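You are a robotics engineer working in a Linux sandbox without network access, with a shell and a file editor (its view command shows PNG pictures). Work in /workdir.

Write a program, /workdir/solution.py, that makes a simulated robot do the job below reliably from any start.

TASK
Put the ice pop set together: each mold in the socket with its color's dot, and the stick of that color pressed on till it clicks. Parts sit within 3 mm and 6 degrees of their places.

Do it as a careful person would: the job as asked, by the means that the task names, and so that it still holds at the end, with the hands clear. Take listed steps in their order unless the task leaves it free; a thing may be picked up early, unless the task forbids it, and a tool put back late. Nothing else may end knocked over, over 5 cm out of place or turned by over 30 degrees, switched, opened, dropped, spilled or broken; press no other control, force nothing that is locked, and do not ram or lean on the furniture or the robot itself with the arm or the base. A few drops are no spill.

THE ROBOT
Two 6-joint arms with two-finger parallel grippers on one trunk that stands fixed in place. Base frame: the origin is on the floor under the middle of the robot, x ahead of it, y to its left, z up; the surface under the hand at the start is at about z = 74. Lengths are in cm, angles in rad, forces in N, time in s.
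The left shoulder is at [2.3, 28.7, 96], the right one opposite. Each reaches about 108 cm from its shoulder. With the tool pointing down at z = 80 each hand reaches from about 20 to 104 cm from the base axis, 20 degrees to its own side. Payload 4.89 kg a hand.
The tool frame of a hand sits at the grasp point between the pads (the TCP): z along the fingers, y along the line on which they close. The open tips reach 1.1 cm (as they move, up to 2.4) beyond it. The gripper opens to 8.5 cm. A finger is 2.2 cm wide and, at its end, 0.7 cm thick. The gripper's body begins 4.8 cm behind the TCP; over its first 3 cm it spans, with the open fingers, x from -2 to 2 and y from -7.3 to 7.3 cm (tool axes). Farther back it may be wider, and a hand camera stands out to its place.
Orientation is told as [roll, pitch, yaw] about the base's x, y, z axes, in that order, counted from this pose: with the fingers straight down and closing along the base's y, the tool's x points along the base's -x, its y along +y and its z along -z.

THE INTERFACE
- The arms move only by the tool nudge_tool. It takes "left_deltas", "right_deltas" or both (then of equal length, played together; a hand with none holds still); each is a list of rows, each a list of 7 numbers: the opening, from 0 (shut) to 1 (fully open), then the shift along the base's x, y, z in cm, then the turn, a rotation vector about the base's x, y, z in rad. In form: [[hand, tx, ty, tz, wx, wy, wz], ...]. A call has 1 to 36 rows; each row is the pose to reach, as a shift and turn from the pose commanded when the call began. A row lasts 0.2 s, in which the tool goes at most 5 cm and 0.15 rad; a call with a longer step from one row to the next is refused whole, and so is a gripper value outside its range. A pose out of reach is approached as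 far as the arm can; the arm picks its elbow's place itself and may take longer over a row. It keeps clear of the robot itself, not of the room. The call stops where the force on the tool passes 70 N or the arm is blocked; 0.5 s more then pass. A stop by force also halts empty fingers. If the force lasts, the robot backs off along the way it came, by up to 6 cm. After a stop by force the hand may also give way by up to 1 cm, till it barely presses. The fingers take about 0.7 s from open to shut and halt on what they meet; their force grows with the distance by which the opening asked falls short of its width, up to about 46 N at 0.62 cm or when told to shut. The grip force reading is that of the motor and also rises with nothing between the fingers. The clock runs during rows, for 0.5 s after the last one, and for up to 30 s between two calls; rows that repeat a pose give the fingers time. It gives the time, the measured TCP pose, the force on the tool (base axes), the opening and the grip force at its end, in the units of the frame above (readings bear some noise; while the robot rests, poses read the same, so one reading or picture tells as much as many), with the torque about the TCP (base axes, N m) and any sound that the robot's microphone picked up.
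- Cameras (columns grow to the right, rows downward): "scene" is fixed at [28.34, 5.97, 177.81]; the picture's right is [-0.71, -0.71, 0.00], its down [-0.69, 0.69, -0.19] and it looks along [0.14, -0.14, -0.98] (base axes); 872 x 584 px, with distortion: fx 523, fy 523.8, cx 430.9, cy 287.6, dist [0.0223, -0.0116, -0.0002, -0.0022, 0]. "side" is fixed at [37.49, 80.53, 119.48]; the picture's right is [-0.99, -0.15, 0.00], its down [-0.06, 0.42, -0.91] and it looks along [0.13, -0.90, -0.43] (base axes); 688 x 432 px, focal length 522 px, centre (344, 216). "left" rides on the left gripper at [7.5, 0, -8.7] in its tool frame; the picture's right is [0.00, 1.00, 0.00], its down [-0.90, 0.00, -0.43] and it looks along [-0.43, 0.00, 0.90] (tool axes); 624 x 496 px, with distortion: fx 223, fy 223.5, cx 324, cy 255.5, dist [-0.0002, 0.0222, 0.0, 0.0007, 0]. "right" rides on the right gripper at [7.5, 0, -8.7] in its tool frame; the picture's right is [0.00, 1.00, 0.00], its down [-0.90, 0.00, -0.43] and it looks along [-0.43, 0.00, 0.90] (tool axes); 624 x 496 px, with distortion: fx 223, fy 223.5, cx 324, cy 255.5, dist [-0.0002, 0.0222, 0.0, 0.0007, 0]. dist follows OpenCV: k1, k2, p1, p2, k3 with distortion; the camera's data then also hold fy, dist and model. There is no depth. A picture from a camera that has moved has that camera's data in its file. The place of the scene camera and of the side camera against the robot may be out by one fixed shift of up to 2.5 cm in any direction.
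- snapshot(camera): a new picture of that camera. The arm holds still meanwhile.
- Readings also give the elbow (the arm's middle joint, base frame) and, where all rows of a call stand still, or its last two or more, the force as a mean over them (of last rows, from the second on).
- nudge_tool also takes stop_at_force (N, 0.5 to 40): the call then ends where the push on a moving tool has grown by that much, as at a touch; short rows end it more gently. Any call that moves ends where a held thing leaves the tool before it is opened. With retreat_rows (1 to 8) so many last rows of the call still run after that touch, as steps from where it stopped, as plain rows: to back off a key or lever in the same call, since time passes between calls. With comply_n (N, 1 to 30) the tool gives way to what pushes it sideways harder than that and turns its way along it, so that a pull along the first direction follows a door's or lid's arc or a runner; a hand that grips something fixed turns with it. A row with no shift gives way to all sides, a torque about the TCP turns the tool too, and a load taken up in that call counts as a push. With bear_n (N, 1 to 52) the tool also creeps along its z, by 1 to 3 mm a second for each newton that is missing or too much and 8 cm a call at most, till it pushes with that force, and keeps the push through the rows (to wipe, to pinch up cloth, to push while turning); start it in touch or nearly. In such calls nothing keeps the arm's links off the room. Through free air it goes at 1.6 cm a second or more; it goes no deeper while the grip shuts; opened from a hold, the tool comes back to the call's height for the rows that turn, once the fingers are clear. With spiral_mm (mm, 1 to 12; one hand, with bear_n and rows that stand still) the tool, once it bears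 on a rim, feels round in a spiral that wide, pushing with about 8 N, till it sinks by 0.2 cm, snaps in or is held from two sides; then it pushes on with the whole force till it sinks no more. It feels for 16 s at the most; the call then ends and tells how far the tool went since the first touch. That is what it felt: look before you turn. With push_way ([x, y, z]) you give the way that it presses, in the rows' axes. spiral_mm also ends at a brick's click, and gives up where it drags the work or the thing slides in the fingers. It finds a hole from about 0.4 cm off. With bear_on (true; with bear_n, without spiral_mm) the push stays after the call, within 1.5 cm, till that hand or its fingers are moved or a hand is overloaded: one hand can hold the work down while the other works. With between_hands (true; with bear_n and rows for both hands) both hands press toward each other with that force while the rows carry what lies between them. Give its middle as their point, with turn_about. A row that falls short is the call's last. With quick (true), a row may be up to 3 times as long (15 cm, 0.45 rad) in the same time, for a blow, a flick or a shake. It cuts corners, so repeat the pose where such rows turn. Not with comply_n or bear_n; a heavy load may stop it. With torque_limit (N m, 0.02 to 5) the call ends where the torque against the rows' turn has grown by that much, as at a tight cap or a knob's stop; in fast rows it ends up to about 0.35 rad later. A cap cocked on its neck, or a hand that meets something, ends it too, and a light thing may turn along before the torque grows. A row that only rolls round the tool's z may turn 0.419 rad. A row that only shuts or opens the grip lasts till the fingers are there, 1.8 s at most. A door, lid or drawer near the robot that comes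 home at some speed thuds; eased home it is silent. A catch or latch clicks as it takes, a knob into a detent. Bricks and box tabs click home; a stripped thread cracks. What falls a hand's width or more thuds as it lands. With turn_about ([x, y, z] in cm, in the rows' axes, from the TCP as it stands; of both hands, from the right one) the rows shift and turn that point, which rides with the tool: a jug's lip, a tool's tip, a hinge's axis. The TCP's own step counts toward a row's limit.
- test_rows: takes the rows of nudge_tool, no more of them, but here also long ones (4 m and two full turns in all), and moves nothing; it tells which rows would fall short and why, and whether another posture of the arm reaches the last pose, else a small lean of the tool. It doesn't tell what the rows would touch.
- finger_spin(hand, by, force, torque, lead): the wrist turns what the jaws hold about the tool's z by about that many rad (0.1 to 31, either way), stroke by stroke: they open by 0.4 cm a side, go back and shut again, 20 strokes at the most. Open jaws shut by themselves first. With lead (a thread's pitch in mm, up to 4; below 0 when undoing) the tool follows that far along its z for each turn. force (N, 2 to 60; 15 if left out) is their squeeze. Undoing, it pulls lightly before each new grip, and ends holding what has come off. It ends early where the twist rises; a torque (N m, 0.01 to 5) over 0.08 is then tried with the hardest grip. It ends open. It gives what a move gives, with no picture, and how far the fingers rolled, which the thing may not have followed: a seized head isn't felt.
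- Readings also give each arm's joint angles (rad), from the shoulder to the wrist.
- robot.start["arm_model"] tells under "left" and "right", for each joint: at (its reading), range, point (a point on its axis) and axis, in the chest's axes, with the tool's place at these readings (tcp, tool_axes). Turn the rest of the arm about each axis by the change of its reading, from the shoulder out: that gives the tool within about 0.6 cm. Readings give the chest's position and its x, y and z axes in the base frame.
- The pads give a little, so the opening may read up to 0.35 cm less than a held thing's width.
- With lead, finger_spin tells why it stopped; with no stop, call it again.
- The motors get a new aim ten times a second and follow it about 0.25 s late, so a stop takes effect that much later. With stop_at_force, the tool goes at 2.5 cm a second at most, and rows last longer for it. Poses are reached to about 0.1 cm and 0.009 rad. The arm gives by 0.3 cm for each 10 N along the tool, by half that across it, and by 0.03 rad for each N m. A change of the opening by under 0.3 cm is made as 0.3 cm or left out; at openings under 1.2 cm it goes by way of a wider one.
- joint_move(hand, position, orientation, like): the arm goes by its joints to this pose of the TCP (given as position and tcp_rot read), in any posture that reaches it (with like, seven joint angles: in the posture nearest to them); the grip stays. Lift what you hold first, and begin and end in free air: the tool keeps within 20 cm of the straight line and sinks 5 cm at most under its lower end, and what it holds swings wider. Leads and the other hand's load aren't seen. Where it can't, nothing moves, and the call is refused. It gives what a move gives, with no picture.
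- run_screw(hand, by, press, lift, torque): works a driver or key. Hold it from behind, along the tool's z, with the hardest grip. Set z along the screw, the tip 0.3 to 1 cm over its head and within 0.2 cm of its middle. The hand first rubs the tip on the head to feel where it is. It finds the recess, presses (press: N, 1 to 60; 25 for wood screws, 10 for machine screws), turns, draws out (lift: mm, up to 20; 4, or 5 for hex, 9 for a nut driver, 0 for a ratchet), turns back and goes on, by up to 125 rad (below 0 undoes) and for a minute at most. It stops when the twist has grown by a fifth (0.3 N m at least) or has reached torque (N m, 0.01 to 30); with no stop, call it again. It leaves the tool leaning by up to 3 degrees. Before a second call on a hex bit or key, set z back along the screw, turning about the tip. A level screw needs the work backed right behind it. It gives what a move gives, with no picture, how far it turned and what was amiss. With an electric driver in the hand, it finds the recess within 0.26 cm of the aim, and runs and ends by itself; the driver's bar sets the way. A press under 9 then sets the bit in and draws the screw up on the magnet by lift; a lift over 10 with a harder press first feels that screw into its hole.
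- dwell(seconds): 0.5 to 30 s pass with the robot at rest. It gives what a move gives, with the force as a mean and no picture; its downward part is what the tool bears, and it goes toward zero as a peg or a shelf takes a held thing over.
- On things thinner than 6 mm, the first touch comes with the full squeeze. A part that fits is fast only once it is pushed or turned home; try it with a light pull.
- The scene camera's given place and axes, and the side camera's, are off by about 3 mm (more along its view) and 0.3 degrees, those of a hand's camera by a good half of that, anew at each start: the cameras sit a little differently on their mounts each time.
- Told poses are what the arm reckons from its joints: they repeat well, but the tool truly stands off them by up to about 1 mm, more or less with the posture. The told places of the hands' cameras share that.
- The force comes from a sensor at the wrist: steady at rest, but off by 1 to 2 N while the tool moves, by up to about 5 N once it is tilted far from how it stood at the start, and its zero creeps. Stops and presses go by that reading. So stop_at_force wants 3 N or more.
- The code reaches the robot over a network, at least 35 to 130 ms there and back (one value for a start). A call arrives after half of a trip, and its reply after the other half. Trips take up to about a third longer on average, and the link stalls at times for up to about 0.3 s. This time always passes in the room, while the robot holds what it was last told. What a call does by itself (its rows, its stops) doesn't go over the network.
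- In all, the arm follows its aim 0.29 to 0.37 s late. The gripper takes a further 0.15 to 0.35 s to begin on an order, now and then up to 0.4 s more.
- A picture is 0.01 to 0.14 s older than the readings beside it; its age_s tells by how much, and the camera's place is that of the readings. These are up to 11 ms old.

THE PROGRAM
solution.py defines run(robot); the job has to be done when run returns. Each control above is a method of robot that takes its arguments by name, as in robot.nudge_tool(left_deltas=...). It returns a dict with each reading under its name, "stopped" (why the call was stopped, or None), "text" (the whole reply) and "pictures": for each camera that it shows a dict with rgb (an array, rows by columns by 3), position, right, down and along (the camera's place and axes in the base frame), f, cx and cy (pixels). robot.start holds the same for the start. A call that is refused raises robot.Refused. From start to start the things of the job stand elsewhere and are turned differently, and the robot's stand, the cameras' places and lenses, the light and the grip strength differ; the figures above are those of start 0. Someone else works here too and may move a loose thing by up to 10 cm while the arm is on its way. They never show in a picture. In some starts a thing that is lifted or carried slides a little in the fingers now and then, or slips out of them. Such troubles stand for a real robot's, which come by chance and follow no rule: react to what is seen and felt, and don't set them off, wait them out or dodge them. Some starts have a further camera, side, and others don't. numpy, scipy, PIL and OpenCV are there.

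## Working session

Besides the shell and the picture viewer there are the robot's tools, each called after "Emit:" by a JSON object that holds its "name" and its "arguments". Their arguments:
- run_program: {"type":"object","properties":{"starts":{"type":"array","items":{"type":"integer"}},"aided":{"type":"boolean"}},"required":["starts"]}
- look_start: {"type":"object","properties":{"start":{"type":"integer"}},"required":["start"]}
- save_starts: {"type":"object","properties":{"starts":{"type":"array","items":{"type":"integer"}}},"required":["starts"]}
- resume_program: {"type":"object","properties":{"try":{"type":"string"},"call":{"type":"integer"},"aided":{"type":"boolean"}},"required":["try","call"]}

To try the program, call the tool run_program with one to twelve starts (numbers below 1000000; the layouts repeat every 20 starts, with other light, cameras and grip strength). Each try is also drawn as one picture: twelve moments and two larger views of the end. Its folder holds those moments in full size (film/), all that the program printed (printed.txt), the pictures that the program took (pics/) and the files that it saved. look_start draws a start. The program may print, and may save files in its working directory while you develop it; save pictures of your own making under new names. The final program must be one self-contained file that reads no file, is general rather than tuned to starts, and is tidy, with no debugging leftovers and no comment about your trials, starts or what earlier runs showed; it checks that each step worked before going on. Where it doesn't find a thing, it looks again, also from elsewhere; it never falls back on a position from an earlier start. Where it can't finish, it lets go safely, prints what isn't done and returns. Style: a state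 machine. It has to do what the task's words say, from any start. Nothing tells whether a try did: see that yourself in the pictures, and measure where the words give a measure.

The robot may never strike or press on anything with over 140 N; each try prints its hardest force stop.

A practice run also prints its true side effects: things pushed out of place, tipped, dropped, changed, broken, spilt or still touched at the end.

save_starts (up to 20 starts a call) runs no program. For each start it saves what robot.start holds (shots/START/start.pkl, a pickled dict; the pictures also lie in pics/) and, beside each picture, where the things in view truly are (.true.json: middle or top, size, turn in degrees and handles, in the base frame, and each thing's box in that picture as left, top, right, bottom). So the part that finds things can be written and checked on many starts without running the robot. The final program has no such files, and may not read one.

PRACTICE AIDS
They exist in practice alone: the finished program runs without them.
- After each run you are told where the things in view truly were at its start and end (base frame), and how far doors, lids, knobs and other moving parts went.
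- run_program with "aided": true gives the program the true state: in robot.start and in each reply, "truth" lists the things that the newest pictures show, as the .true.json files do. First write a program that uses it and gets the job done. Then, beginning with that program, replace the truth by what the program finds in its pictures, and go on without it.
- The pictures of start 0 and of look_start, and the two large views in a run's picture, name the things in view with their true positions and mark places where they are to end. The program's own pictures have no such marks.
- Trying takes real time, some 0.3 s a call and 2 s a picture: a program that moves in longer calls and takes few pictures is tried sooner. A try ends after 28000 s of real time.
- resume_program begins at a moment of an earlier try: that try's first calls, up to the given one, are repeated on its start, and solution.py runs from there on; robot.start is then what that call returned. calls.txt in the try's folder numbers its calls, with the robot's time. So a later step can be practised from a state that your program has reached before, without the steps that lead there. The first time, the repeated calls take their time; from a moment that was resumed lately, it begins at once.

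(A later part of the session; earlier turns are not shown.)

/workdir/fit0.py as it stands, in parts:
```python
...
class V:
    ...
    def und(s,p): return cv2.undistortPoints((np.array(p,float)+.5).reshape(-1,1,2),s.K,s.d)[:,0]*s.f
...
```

Emit:
{"name": "run_program", "arguments": {"starts": [0], "aided": true}}

```text
start 0: the program ran to its end; ended at 62 s after 66 calls; force stops 0; side effects: none; picture: runs/005_start0/film.png
truly, at the start (base frame, cm): ice pop stand middle [58.2, -2.7, 75.8], turned 94.0 degrees; red ice pop mold middle [46.7, 38.3, 78.2], turned -54.0 degrees; yellow ice pop mold middle [48.7, 17.3, 78.2], turned 96.0 degrees; green ice pop mold middle [61.2, 16.2, 78.2], turned -44.0 degrees; blue ice pop mold middle [50.2, 26.1, 78.2], turned -10.0 degrees; yellow ice pop stick middle [42.9, -3.9, 76.6], turned 111.0 degrees; green ice pop stick middle [50.6, -40.3, 76.6], turned 82.0 degrees; red ice pop stick middle [66.7, -37.1, 76.6], turned -16.0 degrees; blue ice pop stick middle [48.6, -26.7, 76.6], turned 106.0 degrees; drying block middle [58.0, -29.0, 77.0], turned -90.0 degrees; ice pop leaflet middle [87.7, -8.6, 87.3], turned -94.0 degrees
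truly, at the end (base frame, cm): ice pop stand middle [58.3, -2.7, 75.8], turned 94.0 degrees; red ice pop mold middle [46.7, 38.3, 78.2], turned -54.0 degrees; yellow ice pop mold middle [57.0, 6.6, 79.0], turned 11.0 degrees; green ice pop mold middle [61.2, 16.2, 78.2], turned -44.0 degrees; blue ice pop mold middle [50.2, 26.1, 78.2], turned -10.0 degrees; yellow ice pop stick middle [57.0, 6.6, 82.6], turned 94.0 degrees; green ice pop stick middle [50.6, -40.3, 76.6], turned 82.0 degrees; red ice pop stick middle [66.7, -37.1, 76.6], turned -16.0 degrees; blue ice pop stick middle [48.6, -26.7, 76.6], turned 106.0 degrees; drying block middle [58.0, -29.0, 77.0], turned -90.0 degrees; ice pop leaflet middle [87.7, -8.6, 87.3], turned -94.0 degrees
 pop mold [56.7, 6.5, 79.0] 11.0 0
    yellow ice pop stick [56.7, 6.6, 83.1] 94.0 0
left t 50.0 to [56.75  6.58 86.2 ] err [ 0.04 -0.02  0.46] [-0.004 -0.002 -0.   ] F [-1.4, 0.4, 10.8] w 1.2 45.7 J [0.389, 0.459, 0.0, 1.747, 2.21, 1.567, -1.112] None {} []
    yellow ice pop mold [56.8, 6.6, 79.0] 11.0 0
    yellow ice pop stick [56.8, 6.6, 82.7] 94.0 0
left t 51.3 to [56.75  6.58 85.9 ] err [ 0.07 -0.02  0.76] [-0.005 -0.004 -0.   ] F [-1.8, -0.4, 17.2] w 1.2 45.7 J [0.389, 0.459, 0.0, 1.747, 2.211, 1.567, -1.112] None {} []
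    yellow ice pop mold [56.8, 6.6, 79.0] 11.0 0
    yellow ice pop stick [56.8, 6.6, 82.7] 94.0 0
left t 52.8 to [56.75  6.58 85.6 ] err [ 0.09 -0.04  1.05] [-0.005 -0.004 -0.   ] F [-3.0, 0.2, 22.0] w 1.2 45.8 J [0.389, 0.461, 0.0, 1.747, 2.211, 1.567, -1.112] None {} []
    yellow ice pop mold [56.8, 6.6, 79.0] 11.0 0
    yellow ice pop stick [56.8, 6.6, 82.7] 94.0 0
left t 54.1 to [56.75  6.58 85.3 ] err [ 0.07 -0.03  1.34] [-0.008 -0.008 -0.002] F [-3.1, -0.3, 27.9] w 1.2 45.7 J [0.389, 0.459, 0.0, 1.751, 2.22, 1.566, -1.114] None {} []
    yellow ice pop mold [56.8, 6.6, 79.0] 11.0 0
    yellow ice pop stick [56.9, 6.6, 82.7] 94.0 1
left t 55.4 to [56.75  6.58 85.  ] err [ 0.09 -0.06  1.57] [-0.004 -0.004 -0.   ] F [-6.3, 1.8, 34.1] w 1.2 45.4 J [0.391, 0.463, 0.0, 1.745, 2.211, 1.569, -1.112] None {} ['heard: snap']
    yellow ice pop mold [56.8, 6.6, 79.0] 11.0 0
    yellow ice pop stick [56.8, 6.6, 82.6] 94.0 0
left t 56.6 to [56.75  6.58 84.7 ] err [ 0.11 -0.06  1.87] [-0.005 -0.005 -0.   ] F [-4.9, 0.4, 38.8] w 1.2 45.4 J [0.389, 0.463, 0.0, 1.747, 2.215, 1.569, -1.112] None {} []
    yellow ice pop mold [56.9, 6.6, 79.0] 11.0 0
    yellow ice pop stick [56.9, 6.6, 82.6] 94.0 0
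left t 57.9 to [56.75  6.58 84.4 ] err [ 0.14 -0.06  2.16] [-0.005 -0.005 -0.   ] F [-6.5, 1.7, 46.0] w 1.2 45.9 J [0.389, 0.464, 0.0, 1.745, 2.217, 1.567, -1.112] None {} []
    yellow ice pop mold [56.9, 6.5, 79.0] 11.0 0
    yellow ice pop stick [56.9, 6.5, 82.6] 94.0 0
left t 60.3 to [56.75  6.58 84.4 ] err [ 0.21 -0.06  2.13] [-0.007 -0.005  0.   ] F [-0.8, -0.1, 0.1] w 2.56 0.2 J [0.389, 0.463, 0.0, 1.747, 2.217, 1.567, -1.112] None {} []
left t 61.5 to [56.75  6.58 96.  ] err [-0.03  0.03  0.02] [ 0.  0. -0.] F [-0.6, -0.3, -1.0] w 2.56 0.0 J [0.391, 0.347, 0.0, 1.637, 1.984, 1.571, -1.11] None {} []
    ice pop stand [58.3, -2.7, 75.8] 94.0 0
    yellow ice pop mold [57.0, 6.6, 79.0] 11.0 0
    yellow ice pop stick [57.0, 6.6, 82.6] 94.0 0
```

```bash
cd /workdir; head -52 runs/005_start0/printed.txt | cut -c1-420; python3 -c "
import pickle,cv2,numpy as np
L=pickle.load(open('runs/005_start0/log.pkl','rb'))
ims=[cv2.resize(r['pictures'][c]['rgb'][:,:,::-1],(468,372),interpolation=cv2.INTER_AREA) for n,c,r,_ in L]
print([(i,l[1]) for i,l in enumerate(L)])
k=[1,3,4,6,7,8,11,12,14,15,17,20]
cv2.imwrite('v/a.png',np.vstack([np.hstack([ims[i] for i in k[j:j+4]]) for j in (0,4,8)]))
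"
```

```text
right t 1.4 to [ 45. -40. 102.] err [-0.04 -0.02 -0.01] [ 0.002 -0.004  0.   ] F [0.8, 0.2, -0.7] w 8.53 0.1 J [-0.302, -0.265, 0.0, 2.117, 1.854, 1.567, -0.3] None {} []
left t 2.7 to [48.7 17.3 95. ] err [0.02 0.03 0.  ] [-0.002 -0.002 -0.   ] F [-0.5, 0.1, -0.7] w 5.92 0.0 J [0.248, 0.075, 0.0, 2.007, 2.086, 1.569, 0.248] None {} []
left t 3.9 to [48.7 17.3 83. ] err [-0.07  0.01 -0.01] [0.    0.002 0.   ] F [0.0, 0.4, -0.2] w 5.92 0.1 J [0.25, 0.281, 0.0, 2.147, 2.426, 1.571, 0.25] None {} []
left t 5.5 to [48.7 17.3 83. ] err [-0.05  0.02 -0.01] [0.    0.002 0.   ] F [-0.1, 0.3, -0.1] w 4.03 17.0 J [0.25, 0.281, 0.0, 2.147, 2.426, 1.571, 0.25] None {} []
    yellow ice pop mold [48.7, 17.3, 78.3] 96.0 0
left t 6.8 to [48.7 17.3 95. ] err [-0.08  0.02 -0.01] [0.    0.002 0.   ] F [-0.4, 0.2, -1.4] w 4.03 17.2 J [0.25, 0.075, 0.0, 2.005, 2.079, 1.571, 0.25] None {} []
    yellow ice pop mold [48.7, 17.3, 90.3] 96.0 0
left t 9.8 to [56.75  6.58 95.  ] err [0.   0.01 0.02] [ 0.002  0.    -0.   ] F [-0.6, -0.3, -0.4] w 4.03 17.6 J [0.393, 0.36, 0.0, 1.648, 2.007, 1.573, -1.108] None {} []
    yellow ice pop mold [56.7, 6.5, 90.2] 10.0 0
left t 10.9 to [56.75  6.58 87.4 ] err [ 0.01 -0.02  0.02] [ 0.002 -0.002  0.003] F [0.1, 0.1, -0.2] w 4.03 17.7 J [0.393, 0.45, 0.0, 1.737, 2.187, 1.573, -1.107] None {} []
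    yellow ice pop mold [56.8, 6.5, 82.7] 10.0 0
left t 13.4 to [56.75  6.58 82.6 ] err [ 0.03 -0.03  1.17] [0.002 0.    0.003] F [-0.9, 0.1, -0.7] w 4.03 16.7 J [0.393, 0.503, 0.0, 1.768, 2.269, 1.573, -1.107] stopped in row 9 (left hand): the force on the tool changed by as much as was asked; the commanded pose now lies on the row's line, as far along as the tool got {'stop_at_force': 6} ["stopped in row 9 (left hand): the force on the tool changed by as much as 
    ice pop stand [58.2, -2.7, 75.8] 94.0 0
    yellow ice pop mold [56.8, 6.5, 79.1] 10.0 0
left t 14.7 to [56.78  6.55 83.77] err [0. 0. 0.] [0. 0. 0.] F [-0.9, 0.0, -0.5] w 5.56 0.0 J [0.391, 0.503, 0.0, 1.768, 2.269, 1.573, -1.107] None {} []
left t 16.1 to [56.75  6.58 99.  ] err [-0.01  0.01  0.06] [0. 0. 0.] F [-0.3, 0.0, -1.0] w 5.56 0.0 J [0.391, 0.321, 0.0, 1.59, 1.911, 1.573, -1.107] None {} []
    ice pop stand [58.2, -2.7, 75.8] 94.0 0
    yellow ice pop mold [56.7, 6.5, 79.0] 11.0 0
left t 17.8 to [ 50.  25. 100.] err [-0.05  0.06  0.01] [-0.007  0.003 -0.002] F [-1.0, -0.2, 0.4] w 2.96 0.0 J [0.075, -0.031, 0.0, 1.974, 1.939, 1.564, -1.496] None {} []
blade toward camera -0.9593139745400575
right t 20.4 to [43.77 -6.05 93.75] err [-0.03  0.04 -0.08] [-0.002 -0.001 -0.001] F [-0.6, -0.6, -0.8] w 2.08 0.1 J [0.503, 0.159, 0.0, 1.95, 2.107, 1.573, 1.7] None {} []
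right t 21.6 to [43.77 -6.05 82.75] err [-0.04 -0.   -0.04] [ 0.     0.    -0.001] F [0.3, 0.2, 0.1] w 2.08 0.0 J [0.501, 0.34, 0.0, 2.07, 2.409, 1.571, 1.698] None {} []
    yellow ice pop stick [42.9, -3.9, 76.6] 111.0 106
right t 22.8 to [43.77 -6.05 78.75] err [-0.03  0.02 -0.06] [-0.001  0.002 -0.001] F [0.4, 0.6, -0.8] w 2.08 0.0 J [0.501, 0.424, 0.0, 2.093, 2.517, 1.571, 1.698] None {} []
    yellow ice pop stick [42.9, -3.9, 76.6] 111.0 106
right t 24.3 to [43.77 -6.05 78.75] err [-0.02  0.01 -0.05] [ 0.     0.    -0.001] F [0.1, 0.6, -0.2] w 0.4 42.2 J [0.501, 0.424, 0.0, 2.093, 2.517, 1.571, 1.698] None {} []
    yellow ice pop stick [42.9, -3.9, 76.6] 111.0 106
right t 25.8 to [43.77 -6.05 95.75] err [ 0.03  0.03 -0.04] [-0.001  0.002 -0.001] F [0.8, 0.5, -1.3] w 0.4 42.0 J [0.501, 0.134, 0.0, 1.918, 2.053, 1.571, 1.698] None {} []
    yellow ice pop stick [42.9, -3.9, 93.6] 111.0 106
[[-3.39652824e-18  1.00000000e+00 -5.55111512e-17]
 [ 5.96224875e-01  7.28343616e-17  8.02817475e-01]
 [ 8.02817475e-01  8.97326461e-17 -5.96224875e-01]] [45.         -1.75985984 91.96852924]
right t 28.1 to [45.   -1.76 91.97] err [-0.01  0.05  0.  ] [-0.002  0.002 -0.001] F [0.1, 1.0, -0.6] w 0.4 41.6 J [0.183, 0.267, 0.0, 2.302, 2.806, 0.663, 1.873] None {} []
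    yellow ice pop stick [45.0, 1.4, 92.5] -90.0 53
[[ 0.         -1.         -0.        ]
 [-0.60181502  0.         -0.79863551]
 [ 0.79863551  0.         -0.60181502]]
{'stopped': None, 'text': 'every row is in reach', 'every row is in reach': '', 'truth': [{'name': 'ice pop stand', 'centre': [58.2, -2.7, 75.8], 'size': [25.6, 8.4, 3.6], 'yaw': 94.0, 'tilt': 0, 'foot_top_z': [74.0, 77.6]}, {'name': 'red ice pop mold', 'centre': [46.7, 38.3, 78.2], 'size': [4.1, 4.1, 8.5], 'yaw': -54.0, 'tilt': 0, 'foot_top_z': [74.0, 82.5]}, {'name': 'yellow ice pop mold', 'centre': [56.7, 6.5, 79.
{'stopped': None, 'text': 'left hand would fall short: row 1 (row 1: joint 3 at its end (1 is at the shoulder); short by 27.7 cm and 0.0 rad; no clear posture reaches the last pose from here)', 'left hand would fall short': 'row 1 (row 1: joint 3 at its end (1 is at the shoulder); short by 27.7 cm and 0.0 rad; no clear posture reaches the last pose from here)', 'truth': [{'name': 'ice pop stand', 'centre': [58.2, -2.
{'stopped': None, 'text': 'every row is in reach', 'every row is in reach': '', 'truth': [{'name': 'ice pop stand', 'centre': [58.2, -2.7, 75.8], 'size': [25.6, 8.4, 3.6], 'yaw': 94.0, 'tilt': 0, 'foot_top_z': [74.0, 77.6]}, {'name': 'red ice pop mold', 'centre': [46.7, 38.3, 78.2], 'size': [4.1, 4.1, 8.5], 'yaw': -54.0, 'tilt': 0, 'foot_top_z': [74.0, 82.5]}, {'name': 'yellow ice pop mold', 'centre': [56.7, 6.5, 79.
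left t 33.5 to [45.    9.19 98.42] err [-0.06 -0.02  0.08] [ 0.002 -0.001 -0.   ] F [-0.5, 2.0, -0.6] w 2.96 0.0 J [0.002, -0.019, 0.0, 2.297, 2.279, 0.648, 1.574] None {} []
    yellow ice pop stick [45.0, 1.4, 92.5] -90.0 53
left t 35.0 to [45.    4.48 94.87] err [-0.08  0.04 -0.01] [ 0.    -0.001 -0.003] F [-0.8, 2.7, -0.6] w 2.96 0.0 J [0.119, 0.141, 0.0, 2.309, 2.604, 0.656, 1.763] None {} []
left t 36.5 to [45.    4.48 94.87] err [-0.05  0.07 -0.01] [ 0.    -0.002 -0.001] F [1.5, 2.2, -0.3] w 1.2 45.9 J [0.119, 0.141, 0.0, 2.311, 2.609, 0.654, 1.765] None {} []
right t 37.8 to [45.   -1.76 91.97] err [-0.04  0.05  0.01] [-0.002  0.001  0.001] F [0.0, 1.5, -0.5] w 2.08 0.1 J [0.183, 0.267, 0.0, 2.302, 2.805, 0.661, 1.869] None {} []
right t 38.8 to [45.   -8.18 96.74] err [-0.05 -0.04 -0.08] [-0.     0.001  0.   ] F [0.0, 1.5, -0.4] w 2.08 0.0 J [0.024, 0.037, 0.0, 2.318, 2.386, 0.639, 1.611] None {} []
    yellow ice pop stick [44.9, 1.3, 92.5] -90.0 53
right t 42.1 to [ 45. -30. 102.] err [-0.04 -0.02 -0.03] [ 0.005 -0.    -0.001] F [0.5, 0.4, -0.2] w 2.08 0.0 J [-0.04, -0.216, 0.0, 2.08, 1.864, 1.566, -0.038] None {} []
left t 47.2 to [56.75  6.58 95.  ] err [-0.09  0.02  0.05] [-0.004 -0.    -0.004] F [-0.7, 0.0, -0.5] w 1.2 46.2 J [0.389, 0.356, 0.0, 1.653, 2.011, 1.567, -1.114] None {} []
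    yellow ice pop mold [56.7, 6.5, 79.0] 11.0 0
    yellow ice pop stick [56.7, 6.6, 91.1] 94.0 0
left t 48.3 to [56.75  6.58 87.  ] err [-0.04  0.02  0.04] [-0.004 -0.    -0.   ] F [-1.0, 0.0, -1.1] w 1.2 45.3 J [0.389, 0.452, 0.0, 1.745, 2.199, 1.567, -1.112] None {} []
[(0, 'left'), (1, 'left'), (2, 'left'), (3, 'left'), (4, 'left'), (5, 'left'), (6, 'right'), (7, 'right'), (8, 'right'), (9, 'right'), (10, 'right'), (11, 'left'), (12, 'right'), (13, 'scene'), (14, 'side'), (15, 'left'), (16, 'right'), (17, 'left'), (18, 'right'), (19, 'left'), (20, 'left'), (21, 'side'), (22, 'side'), (23, 'side'), (24, 'side'), (25, 'side'), (26, 'side'), (27, 'side'), (28, 'left')]
```

View /workdir/v/a.png

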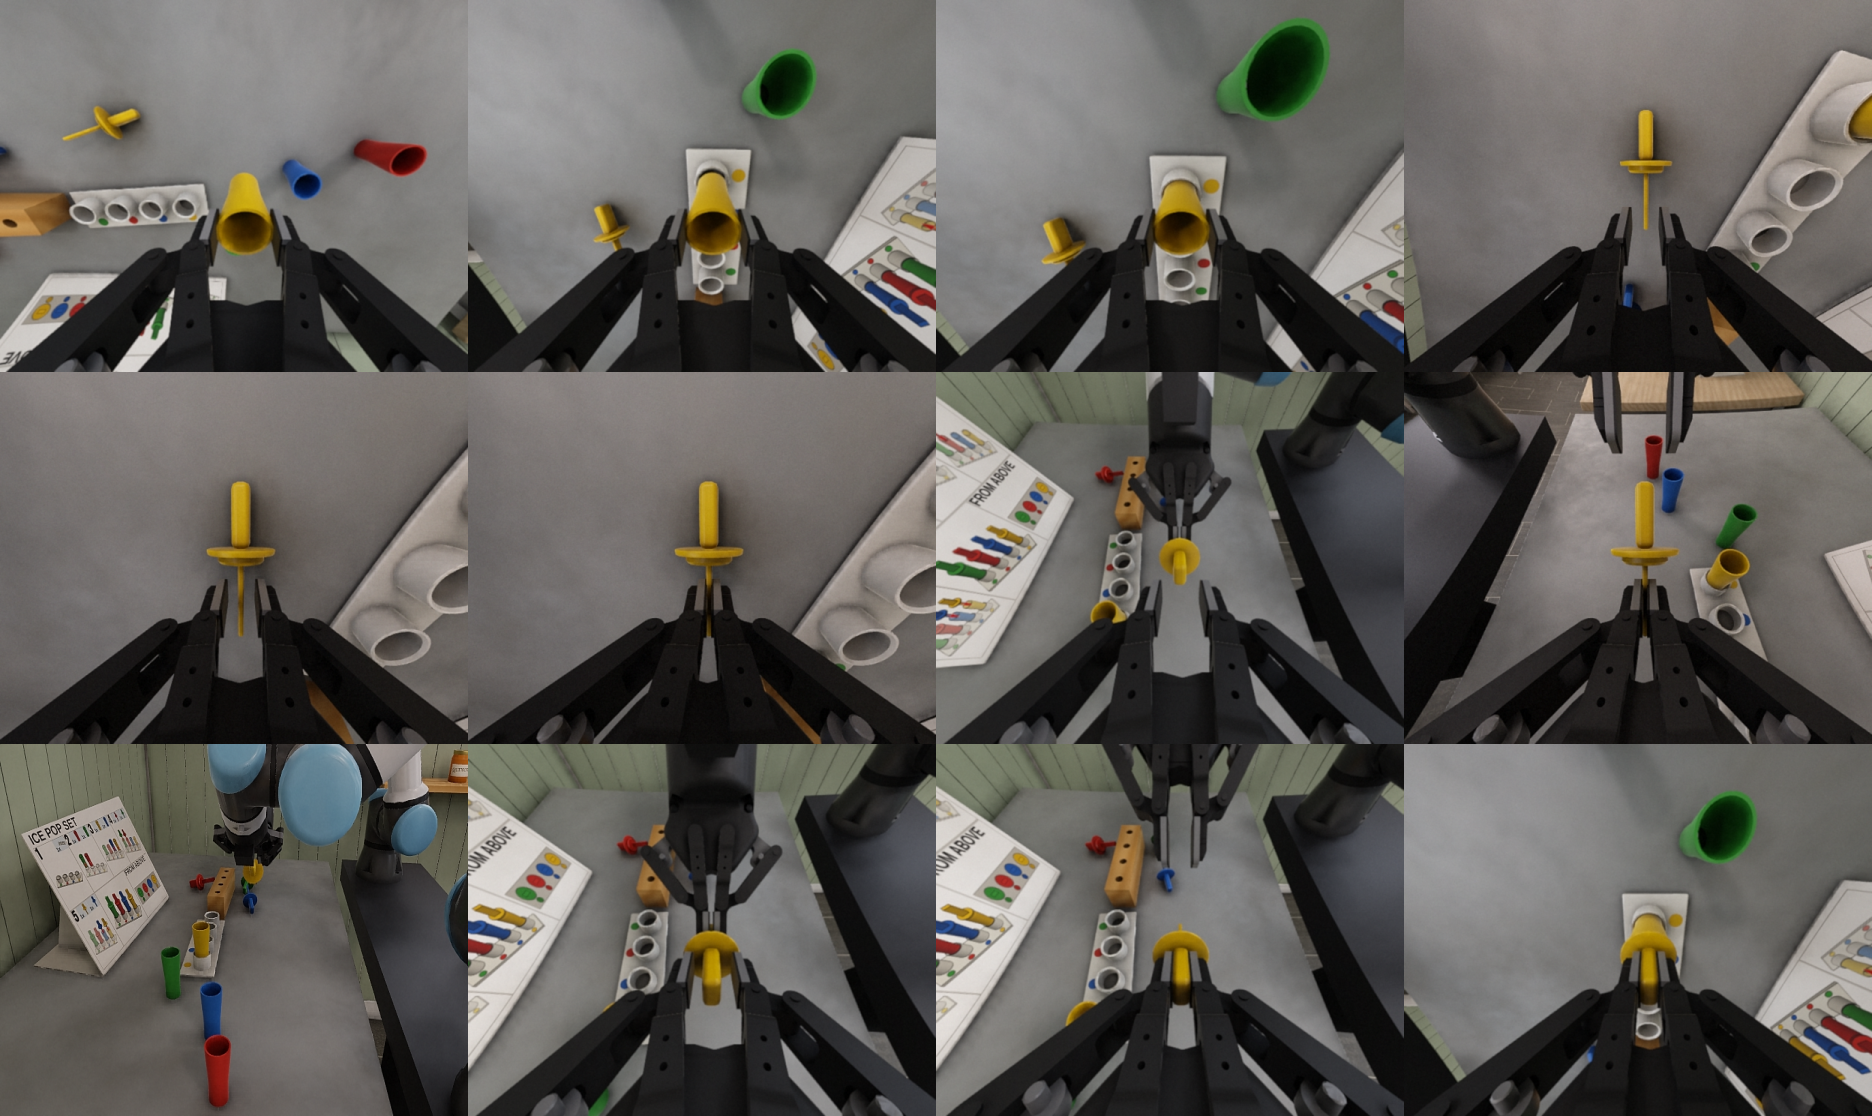

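```bash
cd /workdir; cat > fit2.py <<'EOF'
from fit0 import *
def hit(v,p,z):
    d=np.c_[v.und(p)/v.f,np.ones(len(p))]@v.A; return v.o+d*((np.array(z)-v.o[2])/d[:,2])[:,None]
def S(i,c='scene'): return V(pickle.load(open(f'shots/{i}/start.pkl','rb'))['pictures'][c])
v=S(0); P=hit(v,[(108,119),(232,235),(386,111)],[100.5,74.2,74.2]); print((P-[87.7,-8.6,74])@Rot.from_euler('z',-4,degrees=True).as_matrix())
print('table 0',hit(v,[(728,152),(0,288),(330,584),(560,15)],74))
v=S(18); P=hit(v,[(502,8+0),(428,128),(626,257),(737,109)],[100.5,74.2,74.2,100.5]); print((P-[87.6,9.2,74]))
print('table 18',hit(v,[(7,221),(430,584)],74))
v=S(19); print('table 19',hit(v,[(82,116),(664,56),(735,395),(84,485)],74))
v=S(1); print('table 1',hit(v,[(306,50),(590,58),(598,584),(228,584)],74))
v=S(12); print('table 12',hit(v,[(2,218),(390,20),(872,380)],74))
v=S(13); print('table 13',hit(v,[(758,38),(816,492),(100,40)],74))
v=S(10); print('table 10',hit(v,[(45,96),(797,506),(430,10)],74))
EOF
python3 fit2.py
```

```text
[[  5.521  21.087  26.5  ]
 [ -9.817  20.409   0.2  ]
 [ -9.25  -21.299   0.2  ]]
table 0 [[ 18.798 -73.995  74.   ]
 [103.463  52.152  74.   ]
 [ 17.089  42.797  74.   ]
 [ 66.22  -73.194  74.   ]]
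[[  1.537  15.004  26.5  ]
 [ -8.407  21.434   0.2  ]
 [ -8.371 -21.488   0.2  ]
 [  7.006 -21.217  26.5  ]]
table 18 [[ 20.23   79.164  74.   ]
 [ 17.082 -15.626  74.   ]]
table 19 [[114.253  74.468  74.   ]
 [113.567 -73.183  74.   ]
 [ 28.209 -72.238  74.   ]
 [ 26.597  73.958  74.   ]]
table 1 [[ 29.349  73.337  74.   ]
 [114.705  76.089  74.   ]
 [113.744 -63.908  74.   ]
 [ 29.838 -68.939  74.   ]]
table 12 [[ 29.791  74.617  74.   ]
 [111.435  55.118  74.   ]
 [114.487 -58.126  74.   ]]
table 13 [[106.3   -58.171  74.   ]
 [ 19.482 -58.508  74.   ]
 [ 96.152  72.72   74.   ]]
table 10 [[108.841 -58.243  74.   ]
 [ 23.681  87.745  74.   ]
 [ 27.865 -35.119  74.   ]]
```

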